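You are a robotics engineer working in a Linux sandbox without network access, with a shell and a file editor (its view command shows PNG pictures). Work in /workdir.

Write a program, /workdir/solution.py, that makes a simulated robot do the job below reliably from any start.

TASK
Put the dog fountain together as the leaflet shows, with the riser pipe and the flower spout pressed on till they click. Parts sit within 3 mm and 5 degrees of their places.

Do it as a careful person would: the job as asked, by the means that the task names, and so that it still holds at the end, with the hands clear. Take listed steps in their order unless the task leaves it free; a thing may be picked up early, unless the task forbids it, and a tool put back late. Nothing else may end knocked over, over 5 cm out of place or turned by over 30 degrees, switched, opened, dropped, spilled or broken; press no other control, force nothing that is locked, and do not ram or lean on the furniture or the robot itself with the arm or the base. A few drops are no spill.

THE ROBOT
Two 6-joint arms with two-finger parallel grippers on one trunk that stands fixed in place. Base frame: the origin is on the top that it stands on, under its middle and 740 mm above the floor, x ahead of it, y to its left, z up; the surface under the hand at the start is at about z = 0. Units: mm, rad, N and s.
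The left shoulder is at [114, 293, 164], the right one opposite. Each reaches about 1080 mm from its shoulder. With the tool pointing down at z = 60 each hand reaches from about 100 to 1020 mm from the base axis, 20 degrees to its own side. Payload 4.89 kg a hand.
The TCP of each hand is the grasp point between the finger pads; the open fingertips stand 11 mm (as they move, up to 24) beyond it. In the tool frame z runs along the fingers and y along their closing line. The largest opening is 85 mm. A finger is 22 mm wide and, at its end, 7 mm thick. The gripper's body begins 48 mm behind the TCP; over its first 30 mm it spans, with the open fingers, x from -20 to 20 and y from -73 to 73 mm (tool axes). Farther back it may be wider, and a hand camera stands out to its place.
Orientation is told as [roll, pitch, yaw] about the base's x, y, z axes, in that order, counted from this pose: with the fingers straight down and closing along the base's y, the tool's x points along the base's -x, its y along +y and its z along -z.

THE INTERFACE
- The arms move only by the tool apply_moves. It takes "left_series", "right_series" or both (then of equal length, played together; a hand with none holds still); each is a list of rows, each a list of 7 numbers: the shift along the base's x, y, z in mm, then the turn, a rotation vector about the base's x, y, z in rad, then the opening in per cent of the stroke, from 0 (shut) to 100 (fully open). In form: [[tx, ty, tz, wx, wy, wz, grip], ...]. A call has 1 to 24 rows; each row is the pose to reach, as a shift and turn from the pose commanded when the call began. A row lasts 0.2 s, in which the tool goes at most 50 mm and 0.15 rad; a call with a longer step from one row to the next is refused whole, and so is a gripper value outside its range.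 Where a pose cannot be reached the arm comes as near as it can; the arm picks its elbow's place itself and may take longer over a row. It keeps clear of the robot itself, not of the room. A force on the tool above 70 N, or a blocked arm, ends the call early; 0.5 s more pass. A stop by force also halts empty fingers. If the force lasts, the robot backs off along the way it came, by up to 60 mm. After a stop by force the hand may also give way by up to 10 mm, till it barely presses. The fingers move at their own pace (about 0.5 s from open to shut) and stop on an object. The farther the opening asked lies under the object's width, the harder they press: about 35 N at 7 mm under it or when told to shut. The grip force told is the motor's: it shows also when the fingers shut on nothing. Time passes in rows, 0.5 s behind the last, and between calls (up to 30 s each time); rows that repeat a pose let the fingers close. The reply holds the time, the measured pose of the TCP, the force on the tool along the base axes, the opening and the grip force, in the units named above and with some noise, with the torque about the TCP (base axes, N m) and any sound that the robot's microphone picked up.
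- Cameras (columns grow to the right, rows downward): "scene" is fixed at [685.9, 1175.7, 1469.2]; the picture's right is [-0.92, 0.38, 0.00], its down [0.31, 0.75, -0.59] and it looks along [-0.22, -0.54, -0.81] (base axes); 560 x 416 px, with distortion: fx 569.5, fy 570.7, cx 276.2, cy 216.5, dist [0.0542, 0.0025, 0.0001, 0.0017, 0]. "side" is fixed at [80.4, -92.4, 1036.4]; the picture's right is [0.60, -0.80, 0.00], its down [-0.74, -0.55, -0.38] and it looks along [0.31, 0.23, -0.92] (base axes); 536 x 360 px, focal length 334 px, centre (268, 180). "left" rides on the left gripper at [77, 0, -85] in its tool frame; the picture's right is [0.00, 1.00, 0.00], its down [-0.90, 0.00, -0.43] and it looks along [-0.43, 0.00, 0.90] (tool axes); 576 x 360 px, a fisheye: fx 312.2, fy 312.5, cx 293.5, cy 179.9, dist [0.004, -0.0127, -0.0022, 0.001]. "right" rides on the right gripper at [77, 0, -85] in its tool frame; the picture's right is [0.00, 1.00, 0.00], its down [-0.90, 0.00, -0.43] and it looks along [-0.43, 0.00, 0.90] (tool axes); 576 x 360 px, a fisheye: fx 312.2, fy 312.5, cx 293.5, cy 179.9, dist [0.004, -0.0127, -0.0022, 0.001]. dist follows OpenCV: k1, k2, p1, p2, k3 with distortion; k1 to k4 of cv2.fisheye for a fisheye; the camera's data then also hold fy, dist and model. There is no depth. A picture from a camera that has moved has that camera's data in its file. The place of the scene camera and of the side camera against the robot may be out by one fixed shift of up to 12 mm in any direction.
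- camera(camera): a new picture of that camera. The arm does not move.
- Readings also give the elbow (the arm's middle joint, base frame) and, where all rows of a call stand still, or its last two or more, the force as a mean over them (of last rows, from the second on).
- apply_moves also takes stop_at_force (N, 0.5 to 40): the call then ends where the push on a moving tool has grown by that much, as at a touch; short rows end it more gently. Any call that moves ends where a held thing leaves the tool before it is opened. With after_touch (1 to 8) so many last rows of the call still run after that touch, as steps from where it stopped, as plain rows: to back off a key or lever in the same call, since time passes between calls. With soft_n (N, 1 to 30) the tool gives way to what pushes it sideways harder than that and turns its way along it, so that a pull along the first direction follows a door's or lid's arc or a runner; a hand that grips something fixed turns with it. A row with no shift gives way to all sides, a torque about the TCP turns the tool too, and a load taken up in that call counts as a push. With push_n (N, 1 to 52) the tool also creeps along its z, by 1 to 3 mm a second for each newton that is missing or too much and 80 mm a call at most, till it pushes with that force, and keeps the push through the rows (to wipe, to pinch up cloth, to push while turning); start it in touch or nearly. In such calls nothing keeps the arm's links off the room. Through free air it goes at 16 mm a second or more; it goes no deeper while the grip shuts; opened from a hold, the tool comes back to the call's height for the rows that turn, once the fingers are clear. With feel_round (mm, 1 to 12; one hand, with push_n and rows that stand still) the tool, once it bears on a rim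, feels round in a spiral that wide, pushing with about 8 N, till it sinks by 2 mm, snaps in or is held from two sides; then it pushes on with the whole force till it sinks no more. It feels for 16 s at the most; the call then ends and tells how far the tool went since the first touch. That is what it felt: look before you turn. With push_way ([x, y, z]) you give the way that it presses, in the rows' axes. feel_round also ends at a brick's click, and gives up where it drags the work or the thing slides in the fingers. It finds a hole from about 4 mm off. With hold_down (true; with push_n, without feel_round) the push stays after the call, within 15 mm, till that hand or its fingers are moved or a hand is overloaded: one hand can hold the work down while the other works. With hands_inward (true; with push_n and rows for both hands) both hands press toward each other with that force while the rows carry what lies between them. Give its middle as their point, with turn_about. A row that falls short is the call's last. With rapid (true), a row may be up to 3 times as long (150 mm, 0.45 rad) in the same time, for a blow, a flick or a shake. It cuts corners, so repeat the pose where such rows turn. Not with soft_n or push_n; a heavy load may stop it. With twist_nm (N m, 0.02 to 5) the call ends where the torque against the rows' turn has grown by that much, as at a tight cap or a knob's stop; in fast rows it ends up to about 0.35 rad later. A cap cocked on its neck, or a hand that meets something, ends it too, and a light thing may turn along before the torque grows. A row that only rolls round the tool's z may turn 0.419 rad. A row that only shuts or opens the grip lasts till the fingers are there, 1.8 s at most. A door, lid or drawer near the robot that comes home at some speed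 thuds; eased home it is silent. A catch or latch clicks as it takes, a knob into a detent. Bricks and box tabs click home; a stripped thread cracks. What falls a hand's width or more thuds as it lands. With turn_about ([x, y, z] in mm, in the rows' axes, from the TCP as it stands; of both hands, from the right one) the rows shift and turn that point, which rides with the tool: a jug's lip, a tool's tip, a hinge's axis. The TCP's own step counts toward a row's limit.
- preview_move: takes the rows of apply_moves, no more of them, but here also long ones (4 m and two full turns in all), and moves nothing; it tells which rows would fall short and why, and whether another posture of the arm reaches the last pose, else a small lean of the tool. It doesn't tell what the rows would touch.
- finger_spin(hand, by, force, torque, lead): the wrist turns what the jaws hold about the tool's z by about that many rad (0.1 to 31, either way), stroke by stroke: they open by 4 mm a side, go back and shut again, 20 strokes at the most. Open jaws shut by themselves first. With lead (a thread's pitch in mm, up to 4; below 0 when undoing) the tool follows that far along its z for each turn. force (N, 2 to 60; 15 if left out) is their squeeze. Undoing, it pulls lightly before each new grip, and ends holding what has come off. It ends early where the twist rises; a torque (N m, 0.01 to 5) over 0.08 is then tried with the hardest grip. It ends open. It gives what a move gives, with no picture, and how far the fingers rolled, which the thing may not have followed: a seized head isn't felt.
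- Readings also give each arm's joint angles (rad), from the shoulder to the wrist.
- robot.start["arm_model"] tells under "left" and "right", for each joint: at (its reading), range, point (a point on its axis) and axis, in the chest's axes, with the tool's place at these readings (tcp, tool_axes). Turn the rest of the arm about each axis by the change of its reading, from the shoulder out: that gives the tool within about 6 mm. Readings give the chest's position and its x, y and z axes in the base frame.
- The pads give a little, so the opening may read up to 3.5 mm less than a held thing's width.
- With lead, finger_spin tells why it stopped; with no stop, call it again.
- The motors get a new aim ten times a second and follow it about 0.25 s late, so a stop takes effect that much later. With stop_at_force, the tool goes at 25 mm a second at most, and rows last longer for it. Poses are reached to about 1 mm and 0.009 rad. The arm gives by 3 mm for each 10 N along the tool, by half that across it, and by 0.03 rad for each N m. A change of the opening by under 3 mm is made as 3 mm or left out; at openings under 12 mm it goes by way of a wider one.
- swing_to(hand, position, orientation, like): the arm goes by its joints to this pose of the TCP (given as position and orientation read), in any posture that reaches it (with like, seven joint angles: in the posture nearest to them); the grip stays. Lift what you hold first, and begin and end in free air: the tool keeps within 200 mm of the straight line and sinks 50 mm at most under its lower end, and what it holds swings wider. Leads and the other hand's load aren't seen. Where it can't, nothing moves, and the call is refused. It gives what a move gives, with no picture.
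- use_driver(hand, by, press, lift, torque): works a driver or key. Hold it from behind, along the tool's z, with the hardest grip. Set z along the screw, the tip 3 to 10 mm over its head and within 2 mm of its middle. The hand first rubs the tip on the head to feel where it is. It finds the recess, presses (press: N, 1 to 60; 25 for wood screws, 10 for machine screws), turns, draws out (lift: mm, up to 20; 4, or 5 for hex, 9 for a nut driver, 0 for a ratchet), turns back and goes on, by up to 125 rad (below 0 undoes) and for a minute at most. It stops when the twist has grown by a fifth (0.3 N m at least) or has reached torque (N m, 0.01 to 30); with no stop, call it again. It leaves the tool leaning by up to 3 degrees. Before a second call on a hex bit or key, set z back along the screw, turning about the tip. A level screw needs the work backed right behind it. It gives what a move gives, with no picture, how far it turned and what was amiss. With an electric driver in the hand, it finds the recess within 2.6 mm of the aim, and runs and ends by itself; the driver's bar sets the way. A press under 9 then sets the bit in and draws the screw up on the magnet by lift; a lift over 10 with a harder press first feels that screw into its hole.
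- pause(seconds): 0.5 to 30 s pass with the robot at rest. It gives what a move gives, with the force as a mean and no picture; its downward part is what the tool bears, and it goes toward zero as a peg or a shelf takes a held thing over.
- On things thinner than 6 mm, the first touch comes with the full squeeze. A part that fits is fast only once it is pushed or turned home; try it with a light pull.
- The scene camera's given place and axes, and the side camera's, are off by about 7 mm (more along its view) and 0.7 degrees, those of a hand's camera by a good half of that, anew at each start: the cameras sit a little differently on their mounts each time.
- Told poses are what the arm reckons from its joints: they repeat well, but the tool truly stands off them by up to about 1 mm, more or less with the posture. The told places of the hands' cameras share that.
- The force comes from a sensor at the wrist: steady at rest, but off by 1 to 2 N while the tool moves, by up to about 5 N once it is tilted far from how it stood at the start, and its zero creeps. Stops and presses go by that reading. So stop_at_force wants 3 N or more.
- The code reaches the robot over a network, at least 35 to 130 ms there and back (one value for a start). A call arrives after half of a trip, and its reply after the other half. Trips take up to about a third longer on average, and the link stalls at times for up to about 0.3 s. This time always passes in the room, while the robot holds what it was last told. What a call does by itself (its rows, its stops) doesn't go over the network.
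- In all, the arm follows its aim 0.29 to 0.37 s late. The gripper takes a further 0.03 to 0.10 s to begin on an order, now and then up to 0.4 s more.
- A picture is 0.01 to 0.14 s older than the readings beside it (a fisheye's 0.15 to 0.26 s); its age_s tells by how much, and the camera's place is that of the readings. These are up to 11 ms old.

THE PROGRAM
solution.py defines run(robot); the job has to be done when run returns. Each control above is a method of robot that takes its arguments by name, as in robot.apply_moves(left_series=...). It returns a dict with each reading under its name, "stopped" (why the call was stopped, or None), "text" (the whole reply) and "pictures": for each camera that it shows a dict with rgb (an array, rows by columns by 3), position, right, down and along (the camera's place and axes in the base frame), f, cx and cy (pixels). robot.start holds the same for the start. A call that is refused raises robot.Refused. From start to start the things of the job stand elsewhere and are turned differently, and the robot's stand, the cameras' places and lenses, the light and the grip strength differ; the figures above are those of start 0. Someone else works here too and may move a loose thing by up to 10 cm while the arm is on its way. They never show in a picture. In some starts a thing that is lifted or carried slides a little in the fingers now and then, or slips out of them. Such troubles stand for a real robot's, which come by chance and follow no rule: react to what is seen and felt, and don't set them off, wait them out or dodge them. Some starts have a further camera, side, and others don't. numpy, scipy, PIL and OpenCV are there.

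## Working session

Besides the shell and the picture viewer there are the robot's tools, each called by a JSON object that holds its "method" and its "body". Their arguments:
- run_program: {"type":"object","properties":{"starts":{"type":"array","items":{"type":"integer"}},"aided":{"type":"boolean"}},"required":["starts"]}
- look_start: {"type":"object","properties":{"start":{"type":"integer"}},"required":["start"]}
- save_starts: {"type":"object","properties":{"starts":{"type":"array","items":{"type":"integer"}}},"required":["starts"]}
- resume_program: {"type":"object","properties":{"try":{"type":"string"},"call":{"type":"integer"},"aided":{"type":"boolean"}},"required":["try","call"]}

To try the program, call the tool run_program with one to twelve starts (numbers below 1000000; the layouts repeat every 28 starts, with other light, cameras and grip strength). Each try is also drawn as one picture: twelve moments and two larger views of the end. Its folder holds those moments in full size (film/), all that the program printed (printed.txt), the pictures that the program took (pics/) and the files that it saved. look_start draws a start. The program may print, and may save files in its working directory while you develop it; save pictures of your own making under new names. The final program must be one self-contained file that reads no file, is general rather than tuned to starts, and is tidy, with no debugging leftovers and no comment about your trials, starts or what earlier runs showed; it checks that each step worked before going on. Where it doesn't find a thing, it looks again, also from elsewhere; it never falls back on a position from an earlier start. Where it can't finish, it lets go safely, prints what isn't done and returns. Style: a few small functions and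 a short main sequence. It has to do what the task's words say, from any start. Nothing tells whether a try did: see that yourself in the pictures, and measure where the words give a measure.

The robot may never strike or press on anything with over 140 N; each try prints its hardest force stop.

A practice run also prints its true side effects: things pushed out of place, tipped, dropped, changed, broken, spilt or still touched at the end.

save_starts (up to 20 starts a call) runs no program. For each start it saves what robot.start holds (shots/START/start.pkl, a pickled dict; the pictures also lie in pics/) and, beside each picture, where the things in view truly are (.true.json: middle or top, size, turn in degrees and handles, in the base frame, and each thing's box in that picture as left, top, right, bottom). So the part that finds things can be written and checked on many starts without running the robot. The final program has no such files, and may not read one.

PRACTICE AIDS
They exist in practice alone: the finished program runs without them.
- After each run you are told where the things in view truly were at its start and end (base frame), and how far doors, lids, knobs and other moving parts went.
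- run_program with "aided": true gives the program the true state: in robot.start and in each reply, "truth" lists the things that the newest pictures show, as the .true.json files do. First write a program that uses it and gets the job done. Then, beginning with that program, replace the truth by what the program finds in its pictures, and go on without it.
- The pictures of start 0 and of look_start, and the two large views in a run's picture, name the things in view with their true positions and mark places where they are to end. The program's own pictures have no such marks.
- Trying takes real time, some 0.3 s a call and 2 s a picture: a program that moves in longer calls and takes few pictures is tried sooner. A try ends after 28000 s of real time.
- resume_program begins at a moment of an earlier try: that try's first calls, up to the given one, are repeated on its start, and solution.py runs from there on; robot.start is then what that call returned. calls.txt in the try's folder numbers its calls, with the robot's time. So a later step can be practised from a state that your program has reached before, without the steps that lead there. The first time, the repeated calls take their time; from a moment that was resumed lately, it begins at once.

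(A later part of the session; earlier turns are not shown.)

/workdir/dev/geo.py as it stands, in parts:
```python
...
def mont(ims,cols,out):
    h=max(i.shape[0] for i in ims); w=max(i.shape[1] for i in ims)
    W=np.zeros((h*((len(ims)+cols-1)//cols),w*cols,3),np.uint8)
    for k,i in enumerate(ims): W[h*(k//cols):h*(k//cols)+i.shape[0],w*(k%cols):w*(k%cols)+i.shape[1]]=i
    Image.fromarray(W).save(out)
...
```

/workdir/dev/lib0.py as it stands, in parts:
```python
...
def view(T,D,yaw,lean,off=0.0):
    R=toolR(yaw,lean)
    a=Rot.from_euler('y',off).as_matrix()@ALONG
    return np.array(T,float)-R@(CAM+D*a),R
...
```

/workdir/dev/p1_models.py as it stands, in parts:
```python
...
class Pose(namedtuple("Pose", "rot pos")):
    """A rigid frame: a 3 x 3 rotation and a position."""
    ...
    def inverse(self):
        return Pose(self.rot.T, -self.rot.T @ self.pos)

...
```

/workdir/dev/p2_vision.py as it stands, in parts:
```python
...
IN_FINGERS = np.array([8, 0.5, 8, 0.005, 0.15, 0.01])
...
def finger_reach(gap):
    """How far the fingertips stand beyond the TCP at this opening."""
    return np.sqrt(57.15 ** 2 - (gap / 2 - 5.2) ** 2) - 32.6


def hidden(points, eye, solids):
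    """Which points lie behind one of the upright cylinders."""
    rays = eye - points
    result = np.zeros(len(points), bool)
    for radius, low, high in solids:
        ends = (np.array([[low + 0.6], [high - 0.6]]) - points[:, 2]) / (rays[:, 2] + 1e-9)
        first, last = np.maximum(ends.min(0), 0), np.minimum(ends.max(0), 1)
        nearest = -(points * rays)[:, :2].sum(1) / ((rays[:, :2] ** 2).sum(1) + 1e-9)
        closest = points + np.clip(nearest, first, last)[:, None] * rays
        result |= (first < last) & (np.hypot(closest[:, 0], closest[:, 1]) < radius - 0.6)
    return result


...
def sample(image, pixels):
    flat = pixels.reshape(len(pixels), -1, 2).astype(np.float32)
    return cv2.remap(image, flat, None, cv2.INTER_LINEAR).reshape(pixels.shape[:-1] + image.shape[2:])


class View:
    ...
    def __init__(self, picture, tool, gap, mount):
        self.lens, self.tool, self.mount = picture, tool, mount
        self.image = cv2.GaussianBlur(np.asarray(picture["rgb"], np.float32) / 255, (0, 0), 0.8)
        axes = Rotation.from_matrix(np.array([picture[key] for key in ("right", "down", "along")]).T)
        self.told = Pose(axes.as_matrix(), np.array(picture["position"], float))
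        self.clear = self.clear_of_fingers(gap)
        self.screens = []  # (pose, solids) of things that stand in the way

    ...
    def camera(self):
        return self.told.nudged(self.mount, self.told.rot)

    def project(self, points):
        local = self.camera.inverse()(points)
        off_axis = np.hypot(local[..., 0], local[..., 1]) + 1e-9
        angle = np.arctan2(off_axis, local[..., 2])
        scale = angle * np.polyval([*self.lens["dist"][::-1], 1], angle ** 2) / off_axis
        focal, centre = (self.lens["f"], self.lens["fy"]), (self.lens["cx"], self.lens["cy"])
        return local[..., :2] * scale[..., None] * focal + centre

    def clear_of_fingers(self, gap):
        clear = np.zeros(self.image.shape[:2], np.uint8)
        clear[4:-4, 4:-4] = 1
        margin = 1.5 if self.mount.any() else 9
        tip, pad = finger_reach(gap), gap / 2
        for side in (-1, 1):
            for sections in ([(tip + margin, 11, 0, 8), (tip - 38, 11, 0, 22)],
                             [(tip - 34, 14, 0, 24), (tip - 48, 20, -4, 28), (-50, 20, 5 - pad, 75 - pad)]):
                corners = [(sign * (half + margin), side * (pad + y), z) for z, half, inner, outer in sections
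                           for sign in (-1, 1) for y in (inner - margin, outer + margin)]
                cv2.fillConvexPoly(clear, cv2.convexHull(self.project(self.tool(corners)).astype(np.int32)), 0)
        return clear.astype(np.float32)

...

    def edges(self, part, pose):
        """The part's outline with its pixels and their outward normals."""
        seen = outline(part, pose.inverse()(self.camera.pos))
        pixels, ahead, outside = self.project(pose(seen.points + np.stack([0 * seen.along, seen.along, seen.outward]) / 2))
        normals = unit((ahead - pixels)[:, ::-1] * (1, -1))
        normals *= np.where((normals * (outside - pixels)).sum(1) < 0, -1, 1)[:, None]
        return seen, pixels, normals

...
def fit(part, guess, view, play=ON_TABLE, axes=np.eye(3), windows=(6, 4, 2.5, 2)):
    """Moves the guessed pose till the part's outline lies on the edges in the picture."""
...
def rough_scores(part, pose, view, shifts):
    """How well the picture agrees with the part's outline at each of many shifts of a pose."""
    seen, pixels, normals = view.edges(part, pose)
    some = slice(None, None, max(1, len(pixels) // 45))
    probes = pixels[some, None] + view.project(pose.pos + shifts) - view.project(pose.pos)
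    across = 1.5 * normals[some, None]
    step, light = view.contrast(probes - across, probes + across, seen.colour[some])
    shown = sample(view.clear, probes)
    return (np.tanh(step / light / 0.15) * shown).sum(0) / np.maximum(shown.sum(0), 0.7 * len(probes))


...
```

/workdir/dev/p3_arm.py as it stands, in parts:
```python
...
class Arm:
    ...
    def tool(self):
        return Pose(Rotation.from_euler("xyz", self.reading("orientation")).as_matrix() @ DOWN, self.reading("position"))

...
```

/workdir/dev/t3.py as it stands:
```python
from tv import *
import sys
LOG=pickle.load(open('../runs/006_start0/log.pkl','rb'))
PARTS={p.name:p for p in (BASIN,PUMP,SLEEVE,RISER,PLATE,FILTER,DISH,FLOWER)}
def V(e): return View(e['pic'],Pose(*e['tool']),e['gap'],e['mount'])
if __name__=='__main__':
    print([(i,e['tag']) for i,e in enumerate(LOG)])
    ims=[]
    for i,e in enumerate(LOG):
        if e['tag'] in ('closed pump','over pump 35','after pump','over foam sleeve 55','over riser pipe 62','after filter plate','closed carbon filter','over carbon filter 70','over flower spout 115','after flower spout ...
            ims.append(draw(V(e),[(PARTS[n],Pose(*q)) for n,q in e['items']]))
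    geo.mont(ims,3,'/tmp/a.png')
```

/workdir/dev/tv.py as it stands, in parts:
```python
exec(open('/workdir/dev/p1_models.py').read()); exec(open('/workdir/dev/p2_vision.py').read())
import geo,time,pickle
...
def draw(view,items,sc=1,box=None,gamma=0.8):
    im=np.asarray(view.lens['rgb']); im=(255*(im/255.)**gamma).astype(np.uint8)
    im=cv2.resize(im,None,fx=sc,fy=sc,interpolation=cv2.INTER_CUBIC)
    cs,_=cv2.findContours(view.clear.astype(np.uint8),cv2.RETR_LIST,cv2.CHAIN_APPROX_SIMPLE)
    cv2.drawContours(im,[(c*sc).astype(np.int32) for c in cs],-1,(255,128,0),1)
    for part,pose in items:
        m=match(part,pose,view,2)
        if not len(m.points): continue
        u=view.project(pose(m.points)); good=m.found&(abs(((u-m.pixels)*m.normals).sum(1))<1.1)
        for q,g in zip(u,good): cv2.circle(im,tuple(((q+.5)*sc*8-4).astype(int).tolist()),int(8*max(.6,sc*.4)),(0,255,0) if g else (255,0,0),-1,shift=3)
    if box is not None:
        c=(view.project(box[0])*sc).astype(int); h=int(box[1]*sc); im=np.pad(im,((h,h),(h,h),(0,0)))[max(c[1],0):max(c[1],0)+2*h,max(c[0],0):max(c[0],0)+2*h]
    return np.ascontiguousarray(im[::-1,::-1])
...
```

{"method": "run_program", "body": {"starts": [0], "aided": true}}

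```text
start 0: the program ran to its end; ended at 127 s after 369 calls; force stops 0; side effects: none; picture: runs/007_start0/film.png
truly, at the start (base frame, mm): fountain basin middle [298.0, 142.0, 39.0], turned -91.0 degrees; cordless pump middle [284.0, 578.0, 21.0], turned -66.0 degrees; foam sleeve middle [403.0, 575.0, 11.0], turned -102.0 degrees; filter plate middle [295.0, 385.0, 11.0], turned -70.0 degrees; carbon filter middle [481.0, 182.0, 9.0], turned 8.0 degrees; carbon filter middle [452.0, -31.0, 9.0], turned 23.0 degrees; drinking dish middle [298.0, -91.0, 11.0], turned -90.0 degrees; riser pipe middle [375.0, -235.0, 33.0], turned 145.0 degrees; flower spout middle [477.0, -250.0, 17.0], turned -145.0 degrees; leaflet middle [639.0, 125.0, 133.0], turned -93.0 degrees; clay flowerpot middle [665.0, 730.0, 44.0], turned 180.0 degrees; clay flowerpot middle [675.0, -410.0, 44.0], turned 180.0 degrees
truly, at the end (base frame, mm): fountain basin middle [298.0, 142.0, 39.0], turned -91.0 degrees; cordless pump middle [284.0, 578.0, 21.0], turned -66.0 degrees; foam sleeve middle [403.0, 575.0, 11.0], turned -102.0 degrees; filter plate middle [295.0, 385.0, 11.0], turned -70.0 degrees; carbon filter middle [481.0, 182.0, 9.0], turned 8.0 degrees; carbon filter middle [452.0, -31.0, 9.0], turned 23.0 degrees; drinking dish middle [298.0, -91.0, 11.0], turned -90.0 degrees; riser pipe middle [375.0, -235.0, 33.0], turned 145.0 degrees; flower spout middle [477.0, -250.0, 17.0], turned -145.0 degrees; clay flowerpot middle [665.0, 730.0, 44.0], turned 180.0 degrees; clay flowerpot middle [675.0, -410.0, 44.0], turned 180.0 degrees
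 0.]
[-0.3, 0, 0] [1.1 0.5 0.1] [401.5 299.9 120.3] [0. 1. 0.]
[-0.3, 0, 0] [-1.2  0.6 -0.2] [400.3 300.5 120.1] [0. 1. 0.]
[-0.3, 0, 0] [-0.1 -1.1  0.1] [400.2 299.4 120.2] [0. 1. 0.]
[-0.3, 0, 0] [0. 0. 0.] [400.2 299.4 120.2] [0. 1. 0.]
[-0.3, 0, 0] [-0.9  0.4  0. ] [399.3 299.8 120.2] [0. 1. 0.]
[0, 0.5, 0] [0.1 0.  0. ] [399.4 299.8 120.2] [0. 1. 0.]
[0, 0.5, 0] [ 0.3  0.9 -0.1] [399.7 300.7 120.1] [0. 1. 0.]
[0, 0.5, 0] [0. 0. 0.] [399.7 300.7 120.1] [0. 1. 0.]
[0, -0.5, 0] [0. 0. 0.] [399.7 300.7 120.1] [0. 1. 0.]
[0, -0.5, 0] [0. 0. 0.] [399.7 300.7 120.1] [0. 1. 0.]
[0, -0.5, 0] [-0.4 -0.9 -0.1] [399.3 299.8 120. ] [0. 1. 0.]
[0, 0, 1] [-0.1 -0.1  1.1] [399.2 299.7 121.1] [0. 1. 0.]
[0, 0, -1] [ 0.   0.1 -1.1] [399.2 299.8 120. ] [0. 1. 0.]
[0, 0, -1] [ 0.  0. -1.] [399.2 299.8 119. ] [0. 1. 0.]
[2, 0, 0] [2.3 0.4 0. ] [401.5 300.2 119. ] [0. 1. 0.]
[-2, 0, 0] [-2.1 -0.2 -0.2] [399.4 300.  118.8] [0. 1. 0.]
[0, 2, 0] [-0.1  2.2 -0.2] [399.3 302.2 118.6] [0. 1. 0.]
[0, -2, 0] [ 0.1 -2.3  0.1] [399.4 299.9 118.7] [0. 1. 0.]
[0, 0, 20] [-0.1 -0.1 20.4] [399.3 299.8 139.1] [ 0. -1.  0.]
[0, 0, 0] [ 0.   0.  -0.1] [399.3 299.8 139. ] [0. 1. 0.]
[0, 0, -20] [ -0.2   0.1 -20.2] [399.1 299.9 118.8] [0. 1. 0.]
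[0, 0, 0] [0.  0.  0.1] [399.1 299.9 118.9] [0. 1. 0.]
[0, 0, -20] [  0.1  -0.1 -20.1] [399.2 299.8  98.8] [0. 1. 0.]
[0, 0, 20] [-0.2  0.1 19.7] [399.  299.9 118.5] [ 0. -1.  0.]
[0, 0, 20] [ 0.5  0.  20.5] [399.5 299.9 139. ] [ 0. -1.  0.]
pause [399.5 299.9 138.9]
pause [399.5 299.8 138.9]
pause [399.5 299.9 138.9]
gap 85.2 touch [450.4 429.8  10.6] [ 0.  -0.4  1.3] 10.699336022622795
gap 66.5 touch [450.6 429.9  17.1] [ 0.2 -0.3  1.4] 17.332779814466562
gap 54.5 touch [449.8 429.7  19.8] [ 0.1 -0.6  1.4] 20.22880369646846
gap 40.5 touch [450.  429.9  22.2] [ 0.  -0.5  1.5] 22.600384962425757
gap 16.5 touch [450.4 430.1  23.9] [ 0.1 -0.5  1.2] 24.481367362739306
[295, 385, 31] 238 -0.15 [0.1, 0.1, 0.1, 0.1, 0.1, 0.1, 0.1]
[270, 380, 31] 214 -0.19 [0.4, 0.2, 0.2, 0.1, 0.1, 0.2, 0.3]
[242, 398, 31] 183 -0.12 [0.6, 0.4, 0.3, 0.3, 0.4, 0.5, 0.8]
[246, 335, 31] 205 -0.43 [0.4, 0.3, 0.2, 0.2, 0.2, 0.3, 0.5]
[268, 583, 35] 264 0.66 [0, 0, 0, 0, 0, 0, 0]
[229, 575, 35] 229 0.74 [0.2, 0.1, 0.1, 0.1, 0.1, 0.1, 0.1]
[195, 557, 35] 192 0.79 [0.5, 0.3, 0.2, 0.2, 0.3, 0.4, 0.7]
[154, 560, 35] 169 0.98 [0.7, 0.4, 0.3, 0.3, 0.4, 0.6, None]
[138, 548, 35] 150 1.02 [0.8, 0.5, 0.4, 0.4, 0.6, 0.8, None]
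[124, 532, 35] 129 1.05 [None, None, 0.5, 0.5, 0.7, None, None]
```

```bash
cd /workdir; head -36 runs/007_start0/printed.txt | tr -s ' '
```

```text
[0, 0, 0] [0. 0.1 0.1] [399.5 299.8 120.5] [0. 1. 0.]
[0, 0, 0] [ 0. 0. -0.1] [399.5 299.8 120.4] [0. 1. 0.]
[0.3, 0, 0] [ 0.9 -0.4 -0.2] [400.4 299.4 120.2] [0. 1. 0.]
[0.3, 0, 0] [0. 0. 0.] [400.4 299.4 120.2] [0. 1. 0.]
[0.3, 0, 0] [0. 0. 0.] [400.4 299.4 120.2] [0. 1. 0.]
[0.3, 0, 0] [0. 0. 0.] [400.4 299.4 120.2] [0. 1. 0.]
[-0.3, 0, 0] [1.1 0.5 0.1] [401.5 299.9 120.3] [0. 1. 0.]
[-0.3, 0, 0] [-1.2 0.6 -0.2] [400.3 300.5 120.1] [0. 1. 0.]
[-0.3, 0, 0] [-0.1 -1.1 0.1] [400.2 299.4 120.2] [0. 1. 0.]
[-0.3, 0, 0] [0. 0. 0.] [400.2 299.4 120.2] [0. 1. 0.]
[-0.3, 0, 0] [-0.9 0.4 0. ] [399.3 299.8 120.2] [0. 1. 0.]
[0, 0.5, 0] [0.1 0. 0. ] [399.4 299.8 120.2] [0. 1. 0.]
[0, 0.5, 0] [ 0.3 0.9 -0.1] [399.7 300.7 120.1] [0. 1. 0.]
[0, 0.5, 0] [0. 0. 0.] [399.7 300.7 120.1] [0. 1. 0.]
[0, -0.5, 0] [0. 0. 0.] [399.7 300.7 120.1] [0. 1. 0.]
[0, -0.5, 0] [0. 0. 0.] [399.7 300.7 120.1] [0. 1. 0.]
[0, -0.5, 0] [-0.4 -0.9 -0.1] [399.3 299.8 120. ] [0. 1. 0.]
[0, 0, 1] [-0.1 -0.1 1.1] [399.2 299.7 121.1] [0. 1. 0.]
[0, 0, -1] [ 0. 0.1 -1.1] [399.2 299.8 120. ] [0. 1. 0.]
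[0, 0, -1] [ 0. 0. -1.] [399.2 299.8 119. ] [0. 1. 0.]
[2, 0, 0] [2.3 0.4 0. ] [401.5 300.2 119. ] [0. 1. 0.]
[-2, 0, 0] [-2.1 -0.2 -0.2] [399.4 300. 118.8] [0. 1. 0.]
[0, 2, 0] [-0.1 2.2 -0.2] [399.3 302.2 118.6] [0. 1. 0.]
[0, -2, 0] [ 0.1 -2.3 0.1] [399.4 299.9 118.7] [0. 1. 0.]
[0, 0, 20] [-0.1 -0.1 20.4] [399.3 299.8 139.1] [ 0. -1. 0.]
[0, 0, 0] [ 0. 0. -0.1] [399.3 299.8 139. ] [0. 1. 0.]
[0, 0, -20] [ -0.2 0.1 -20.2] [399.1 299.9 118.8] [0. 1. 0.]
[0, 0, 0] [0. 0. 0.1] [399.1 299.9 118.9] [0. 1. 0.]
[0, 0, -20] [ 0.1 -0.1 -20.1] [399.2 299.8 98.8] [0. 1. 0.]
[0, 0, 20] [-0.2 0.1 19.7] [399. 299.9 118.5] [ 0. -1. 0.]
[0, 0, 20] [ 0.5 0. 20.5] [399.5 299.9 139. ] [ 0. -1. 0.]
pause [399.5 299.9 138.9]
pause [399.5 299.8 138.9]
pause [399.5 299.9 138.9]
gap 85.2 touch [450.4 429.8 10.6] [ 0. -0.4 1.3] 10.699336022622795
gap 66.5 touch [450.6 429.9 17.1] [ 0.2 -0.3 1.4] 17.332779814466562
```

```bash
cd /workdir/dev; python3 - <<'E'
s=open('p2_vision.py').read()
s=s.replace("- 32.6","- 32.9")
a=s.index("    def clear_of_fingers"); b=s.index("    def edges(self")
s=s[:a]+'''    def frames(self, pixels):
        return np.all((pixels > 4) & (pixels < np.array(self.image.shape[1::-1]) - 5), axis=-1)

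    def shows(self, points):
        """Which points lie in the picture and behind neither the fingers nor a screen."""
        eye, into = self.camera.pos, self.tool.inverse()
        boxes = finger_boxes(self.gap, 0.5 if self.mount.any() else 9)
        result = self.frames(self.project(points)) & ~behind_boxes(into(points), into(eye), boxes)
        for pose, solids in self.screens:
            result &= ~hidden(pose.inverse()(points), pose.inverse()(eye), solids)
        return result

'''+s[b:]
s=s.replace("        self.clear = self.clear_of_fingers(gap)\n","")
s=s.replace("self.lens, self.tool, self.mount = picture, tool, mount","self.lens, self.tool, self.gap, self.mount = picture, tool, gap, mount")
s=s.replace('''def hidden(''','''def finger_boxes(gap, margin):
    """The lowest and highest corners of boxes round the pads, fingers and links, in the tool's frame."""
    tip, pad = finger_reach(gap), gap / 2
    boxes = np.array([[(-11, pad, tip - 38), (11, pad + 9, tip)], [(-12, pad, tip - 38), (12, pad + 20, tip - 10)],
                      [(-20, pad + 2, -60), (20, pad + 36, tip - 30)]]) + [[-margin], [margin]]
    return np.concatenate([boxes, np.sort(boxes * (1, -1, 1), axis=1)])


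def behind_boxes(points, eye, boxes):
    ends = (boxes[:, :, None] - eye) / (points - eye + 1e-9)
    first, last = ends.min(1).max(-1), ends.max(1).min(-1)
    return ((first < last) & (first < 1) & (last > 0)).any(0)


def hidden(''')
s=s.replace("shown = sample(view.clear, probes)","shown = view.frames(probes) & view.shows(pose(seen.points[some]))[:, None]")
open('p2_vision.py','w').write(s)
s=open('tv.py').read()
s=s.replace("    cs,_=cv2.findContours(view.clear.astype(np.uint8),cv2.RETR_LIST,cv2.CHAIN_APPROX_SIMPLE)\n    cv2.drawContours(im,[(c*sc).astype(np.int32) for c in cs],-1,(255,128,0),1)\n","")
open('tv.py','w').write(s)
E
cat > t4.py <<'E'
from t3 import *
ims=[]
for i,e in enumerate(LOG):
    if not e['items']: continue
    v=V(e); part=PARTS[e['items'][0][0]]; g=Pose(*e['items'][0][1])
    if e['tag'].startswith('closed'):
        s=fit(part,g,v); held=v.tool.inverse()@s.pose; print(part.name,'table',held.pos,round(s.quality,2))
    s=fit(part,v.tool@held,v,IN_FINGERS,v.tool.rot); h=v.tool.inverse()@s.pose
    s2=fit(part,v.tool@held,v,np.array([0.3,.5,8,.005,.02,.01]),v.tool.rot); h2=v.tool.inverse()@s2.pose
    print('   ',e['tag'][:6],h.pos-held.pos,Rotation.from_matrix(h.rot@held.rot.T).as_rotvec()*57.3,round(s.quality,2),'|',h2.pos-held.pos,round(s2.quality,2))
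    if e['tag'].startswith('over') and not LOG[i+1]['tag'].startswith('over'): ims.append(draw(v,[(part,s.pose)],2,(v.tool([0,0,25]),100)))
geo.mont(ims,4,'/tmp/a.png')
E
python3 t4.py
```

```text
pump table [ 0.137 -0.255 34.8  ] 0.75
    closed [-0.077 -0.013 -0.613] [-0.032 -3.193 -0.   ] 0.78 | [ 0.163 -0.02  -0.479] 0.76
    lifted [ 0.249 -0.282 -0.916] [-0.013 -1.031  0.   ] 0.87 | [ 0.207 -0.282 -0.779] 0.87
    over p [-0.591 -0.073 -0.651] [ 0.012 -2.867 -0.   ] 0.88 | [-0.088 -0.092 -0.812] 0.82
    over p [-0.523 -0.126 -0.092] [-0.048 -3.271  0.   ] 0.78 | [ 0.004 -0.114 -0.241] 0.75
foam sleeve table [-0.618 -0.199 25.8  ] 1.0
    closed [-0.005 -0.016 -0.004] [0.092 0.001 0.   ] 1.0 | [-0.017 -0.013  0.013] 1.0
    lifted [-0.032 -0.414  1.028] [ 0.022 -0.218 -0.   ] 1.0 | [-0.023 -0.411  1.014] 1.0
    over f [-0.237 -0.068  1.625] [-0.013 -0.508 -0.   ] 0.99 | [-0.139 -0.086  1.535] 0.99
    over f [-0.099  0.06   1.954] [-0.026 -0.095  0.   ] 1.0 | [-0.051  0.056  1.911] 1.0
riser pipe table [ 0.466 -0.277 54.502] 0.65
    closed [-0.831  0.261  0.308] [-0.223 -0.574 -0.   ] 0.74 | [-0.062  0.098 -0.571] 0.75
    lifted [-0.274  0.135  0.29 ] [-0.249 -0.355 -0.   ] 0.84 | [-0.075  0.075 -0.037] 0.87
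    over r [-0.068 -0.    -0.197] [-0.248 -0.186  0.   ] 0.89 | [-0.025 -0.01  -0.197] 0.87
    over r [ 0.175  0.122 -0.126] [-0.165 -0.069  0.   ] 0.89 | [0.046 0.143 0.119] 0.89
filter plate table [-0.23   0.763 41.699] 0.88
    closed [ 0.079  0.025 -0.024] [ 0.421 -0.152  0.012] 0.94 | [ 0.062  0.024 -0.027] 0.95
    lifted [-0.141 -0.045  0.33 ] [ 0.47  -0.119 -0.015] 0.93 | [-0.114 -0.047  0.323] 0.93
    over f [ 0.624 -0.731  0.006] [ 0.528 -0.315  0.025] 0.91 | [ 0.477 -0.684  0.123] 0.85
carbon filter table [ 1.184 -0.352 25.903] 0.63
    closed [-1.126  0.181  1.02 ] [ 0.005 -0.883  0.113] 0.63 | [-0.075 -0.073  0.045] 0.62
    lifted [-1.096 -0.173  0.537] [ 0.019 -0.839  0.084] 0.71 | [-0.067  0.079 -0.355] 0.57
    over c [-0.72  -0.46   0.135] [ 0.033 -0.436  0.013] 0.64 | [-0.05  -0.276 -0.464] 0.58
    over c [ 0.379  0.01  -0.811] [-0.041  0.278  0.168] 0.59 | [ 0.162  0.011 -0.649] 0.58
carbon filter table [ 0.303 -0.655 26.002] 0.57
    closed [-0.587 -0.069  0.515] [ 0.002 -0.426 -0.012] 0.58 | [-0.118 -0.049  0.21 ] 0.53
    lifted [-1.256 -0.089  1.365] [ 0.018 -1.077  0.007] 0.71 | [-0.126 -0.006  0.393] 0.65
    over c [ 0.821  1.404 -0.103] [-0.001  0.735 -0.014] 0.7 | [0.114 1.245 0.517] 0.65
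    over c [-0.039  1.145  1.31 ] [ 0.032  0.414 -0.044] 0.66 | [-0.04   1.162  1.264] 0.64
drinking dish table [-0.309  0.268 30.502] 0.87
    closed [ 0.077 -0.022  0.261] [ 0.049 -0.328  0.   ] 0.93 | [ 0.06  -0.024  0.261] 0.93
    lifted [ 0.058 -0.357  0.402] [-0.056 -0.222  0.   ] 0.92 | [ 0.047 -0.365  0.404] 0.92
    over d [ 0.12  -0.371  0.274] [-0.127 -0.237  0.   ] 0.84 | [ 0.095 -0.371  0.288] 0.84
flower spout table [ 0.604  0.545 36.699] 0.83
    closed [ 1.768 -0.2   -1.915] [-0.037  0.475 -0.207] 0.84 | [ 0.159 -0.025 -0.356] 0.86
    lifted [ 2.048  0.03  -1.995] [-0.032  0.388 -0.135] 0.76 | [ 0.145  0.168 -0.155] 0.82
    over f [ 1.228 -0.413 -1.349] [-0.089  0.294  0.021] 0.89 | [ 0.127 -0.354 -0.293] 0.9
    over f [ 1.212 -0.373 -0.886] [-0.056 -0.046  0.034] 0.92 | [ 0.173 -0.305  0.131] 0.92
```

View /tmp/a.png

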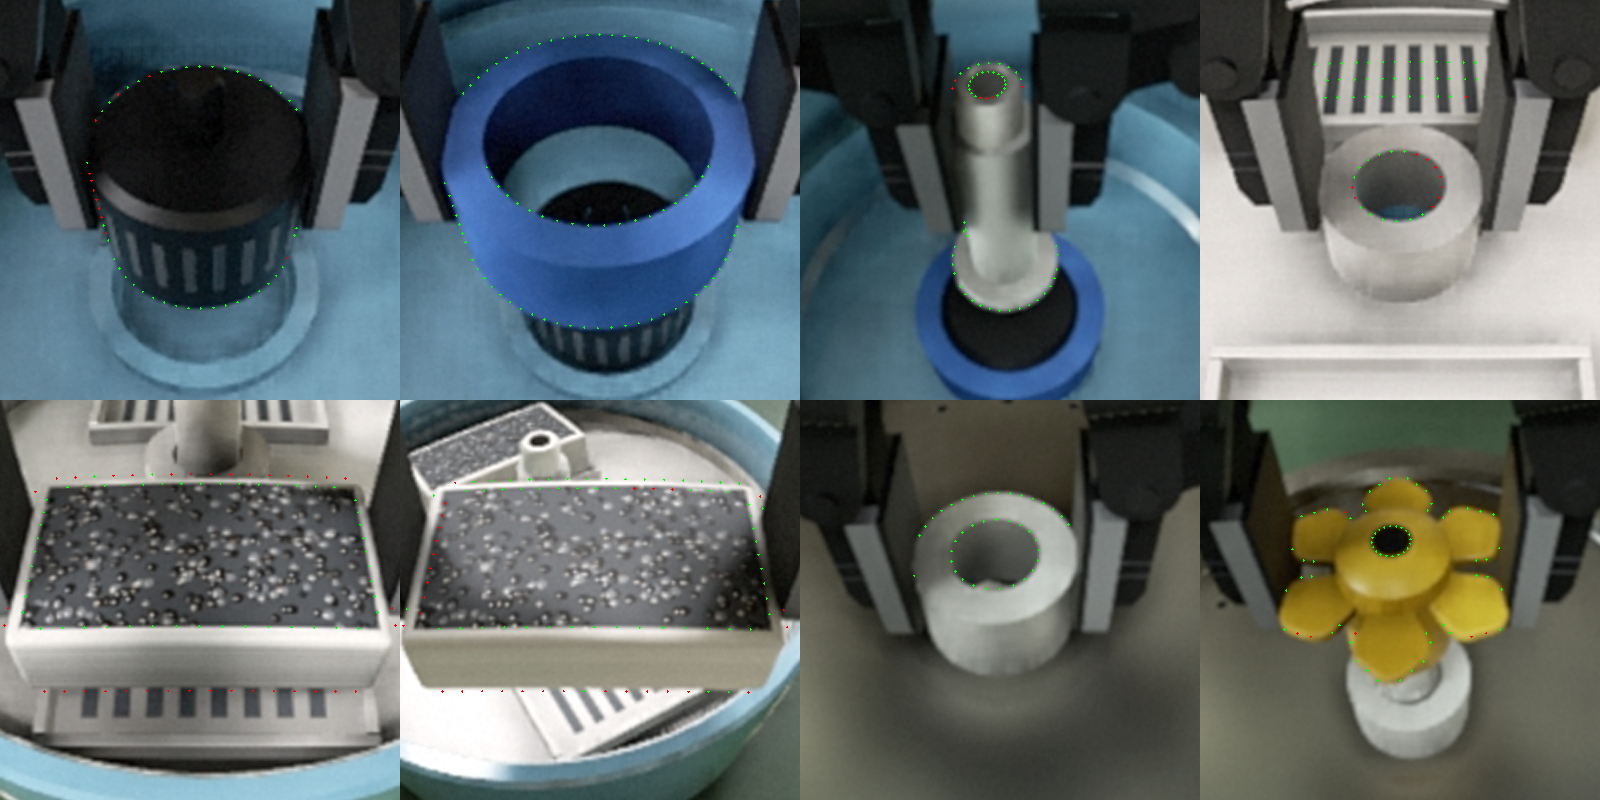

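```bash
cd /workdir/dev; ls -la; cat p1_models.py
```

```text
total 104
drwxr-xr-x 2 agent agent  4096 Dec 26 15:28 .
drwxr-xr-x 7 agent agent  4096 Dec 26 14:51 ..
-rw-r--r-- 1 agent agent  4051 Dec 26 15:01 ba.py
-rw-r--r-- 1 agent agent  3945 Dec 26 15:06 ba2.py
-rw-r--r-- 1 agent agent  5041 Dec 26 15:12 exp1.py
-rw-r--r-- 1 agent agent  1795 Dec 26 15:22 exp2.py
-rw-r--r-- 1 agent agent  1912 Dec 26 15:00 geo.py
-rw-r--r-- 1 agent agent  2038 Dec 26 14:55 lib0.py
-rw-r--r-- 1 agent agent   517 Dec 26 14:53 mont.py
-rw-r--r-- 1 agent agent  7110 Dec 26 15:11 p1_models.py
-rw-r--r-- 1 agent agent 10307 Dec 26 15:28 p2_vision.py
-rw-r--r-- 1 agent agent  4209 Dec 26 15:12 p3_arm.py
-rw-r--r-- 1 agent agent   809 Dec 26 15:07 r2.py
-rw-r--r-- 1 agent agent  1196 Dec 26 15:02 rect.py
-rw-r--r-- 1 agent agent  1580 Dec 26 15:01 rz.py
-rw-r--r-- 1 agent agent  1032 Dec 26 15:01 st.pkl
-rw-r--r-- 1 agent agent  2171 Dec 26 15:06 st2.pkl
-rw-r--r-- 1 agent agent   683 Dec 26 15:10 t2.py
-rw-r--r-- 1 agent agent   797 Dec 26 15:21 t3.py
-rw-r--r-- 1 agent agent   810 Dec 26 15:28 t4.py
-rw-r--r-- 1 agent agent  2243 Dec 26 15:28 tv.py
"""Puts the dog fountain together in the order of its leaflet.

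The parts are found by fitting edge models to the pictures of the hand cameras,
whose mounts are calibrated on the basin first. Units: mm, rad, N.
"""
from collections import namedtuple
from dataclasses import dataclass

import cv2
import numpy as np
from scipy.spatial.transform import Rotation

UP = np.array([0.0, 0.0, 1.0])


class Pose(namedtuple("Pose", "rot pos")):
    """A rigid frame: a 3 x 3 rotation and a position."""

    def __call__(self, points):
        return np.asarray(points) @ self.rot.T + self.pos

    def __matmul__(self, other):
        return Pose(self.rot @ other.rot, self(other.pos))

    def inverse(self):
        return Pose(self.rot.T, -self.rot.T @ self.pos)

    def nudged(self, twist, axes=np.eye(3)):
        """Shifted by twist[:3] and turned about its origin by twist[3:], both in the given axes."""
        return Pose(turn_by(axes @ twist[3:]) @ self.rot, self.pos + axes @ twist[:3])

    @property
    def yaw(self):
        return np.arctan2(-self.rot[0, 1], self.rot[1, 1])

    @property
    def tilt(self):
        return np.arccos(np.clip(self.rot[2, 2], -1, 1))


def turn_by(vector):
    return Rotation.from_rotvec(vector).as_matrix()


def upright(x, y, z=0.0, yaw=0.0):
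    return Pose(turn_by(yaw * UP), np.array([x, y, z], float))


def wrap(angle, period):
    return (angle + period / 2) % period - period / 2


def unit(vectors):
    return vectors / (np.linalg.norm(vectors, axis=-1, keepdims=True) + 1e-9)


def apart(a, b):
    """The level distance between two points."""
    return np.hypot(a[0] - b[0], a[1] - b[1])


# ---------------------------------------------------------------- the parts

# A mix of red, green and blue that is higher just inside an edge than just outside it.
LIGHT, DARK = (1, 0, 0), (-1, 0, 0)
PALE, BLACK = (0, 1, 0), (0, -1, 0)
SKY, NAVY, NOT_NAVY, YELLOW = (-1, 0, 1), (0, -1, 1), (0, 1, -1), (1, 0, -1)


def facing(points, outward, eye, arc):
    """Which points lie on the arc that is 'near' to the eye, 'far' from it, or on either."""
    toward = (unit(eye - points) * outward).sum(1)
    return {"near": toward > 0.03, "far": toward < 0.03, "all": toward < 2}[arc]


def ring(radius, z, colour, arc="all", rounding=0.0):
    """A level circle about the part's axis, or the outline of a round lip on that circle."""
    angles = np.linspace(0, 2 * np.pi, int(np.clip(2.5 * radius, 20, 100)), endpoint=False)
    outward = np.c_[np.cos(angles), np.sin(angles), 0 * angles]
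    points, along = radius * outward + z * UP, np.cross(UP, outward)

    def seen_from(eye):
        keep = facing(points, outward, eye, arc)
        bulge = rounding * unit(np.cross(along, eye - points))
        return (points + bulge)[keep], outward[keep], along[keep], colour
    return seen_from


def flanks(radius, low, high, colour):
    """The two lines that bound an upright cylinder in a picture."""
    heights = np.arange(low, high, 3.0)

    def seen_from(eye):
        spread = np.arccos(min(1, radius / (np.hypot(*eye[:2]) + 1e-9)))
        angles = np.repeat(np.arctan2(eye[1], eye[0]) + np.array([-spread, spread]), len(heights))
        outward = np.c_[np.cos(angles), np.sin(angles), 0 * angles]
        points = radius * outward + np.tile(heights, 2)[:, None] * UP
        keep = np.full(len(points), spread > 1.1)
        return points[keep], outward[keep], np.tile(UP, (keep.sum(), 1)), colour
    return seen_from


def lines(segments, z, colour, arc="all", spacing=4.0):
    """Level straight edges, each with its inside on its left."""
    points, along = [], []
    for start, end in np.array(segments, float):
        count = max(2, round(np.linalg.norm(end - start) / spacing))
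        for share in (np.arange(count) + 1) / (count + 1):
            points.append([*(start + share * (end - start)), z])
            along.append([*unit(end - start), 0])
    points, along = np.array(points), np.array(along)
    outward = np.cross(along, UP)

    def seen_from(eye):
        keep = facing(points, outward, eye, arc)
        return points[keep], outward[keep], along[keep], colour
    return seen_from


def oblong(half_x, half_y, x=0.0, y=0.0):
    corners = [(x + half_x, y - half_y), (x + half_x, y + half_y),
               (x - half_x, y + half_y), (x - half_x, y - half_y)]
    return list(zip(corners, corners[1:] + corners[:1]))


def petals():
    corners = np.array([(13, -5.7, 0), (18.8, -8.1, 0), (26.4, 0, 0), (18.8, 8.1, 0), (13, 5.7, 0)])
    turned = [upright(0, 0, yaw=k * np.pi / 3)(corners)[:, :2] for k in range(6)]
    return [pair for petal in turned for pair in zip(petal, petal[1:])]


@dataclass(frozen=True, eq=False)
class Part:
    """A part in its own frame, whose origin is the middle of its foot."""
    name: str
    edges: list
    solids: list          # (radius, low z, high z) of cylinders that hide what lies behind them
    radius: float
    height: float
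    period: float = 0.0   # the turn after which it looks the same; 0 if it is round
    width: float = 0.0    # between the fingers
    tips: float = 0.0     # height of the fingertips over its foot when it is held
    seat: float = 0.0     # height of its foot in the finished fountain


POCKET = 52.0  # from the middle of the filter plate to the middle of a pocket
SLATS = [side for x in (-POCKET, POCKET) for k in range(8) for side in oblong(14.2, 1.6, x, 7.4 * (k - 3.5))[1::2]]

BASIN = Part("basin", [ring(92.5, 73.7, SKY, rounding=6.1), ring(28, 14.3, PALE, "far"), ring(22.3, 13, BLACK)],
             [], 98, 78)
PUMP = Part("pump", [ring(20, 27.3, BLACK, "far"), ring(20, 0.5, BLACK, "near"), flanks(20, 4, 26, BLACK)],
            [(20, 0, 28)], 20, 42, width=40, tips=12, seat=6)
SLEEVE = Part("foam sleeve", [ring(28.3, 21.6, NAVY, "far"), ring(20.6, 21.8, NOT_NAVY, "near"),
                              ring(28.3, 0, NAVY, "near"), flanks(28.3, 3, 20, NAVY)],
              [(28, 0, 22)], 28, 22, width=56, tips=5, seat=14)
RISER = Part("riser pipe", [ring(3.1, 66, DARK), ring(5.9, 65.4, LIGHT, "far"), ring(13.3, 3.6, LIGHT, "far"),
                            ring(13.2, 0.5, LIGHT, "near"), flanks(8.2, 18, 55, LIGHT)],
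             [(8, 0, 56), (6, 56, 66)], 13, 66, width=16, tips=30, seat=36)
PLATE = Part("filter plate", [ring(88, 7.9, LIGHT, rounding=1.8), ring(8.7, 21.8, DARK), lines(SLATS, 2.9, DARK, spacing=9)],
             [(89, 0, 3), (16, 0, 22)], 89, 22, period=np.pi, width=32, tips=7, seat=44)
FILTER = Part("carbon filter", [lines(oblong(17.25, 30.2), 17, DARK), lines(oblong(20.1, 33), 17, LIGHT, "far"),
                                lines(oblong(20.1, 33), 0.5, LIGHT, "near")],
              [(20, 0, 17)], 39, 17, period=np.pi, width=66, tips=8, seat=47)
DISH = Part("drinking dish", [ring(99.3, 8.8, LIGHT), ring(16.3, 21.6, LIGHT, "far"), ring(8.6, 21.8, DARK)],
            [(98, 0, 2), (16, 0, 22)], 99, 22, width=32, tips=7, seat=70)
FLOWER = Part("flower spout", [lines(petals(), 24.5, YELLOW), ring(3.6, 33, DARK)],
              [(11, 0, 29)], 25, 33, period=np.pi / 3, width=43, tips=14, seat=92)
```

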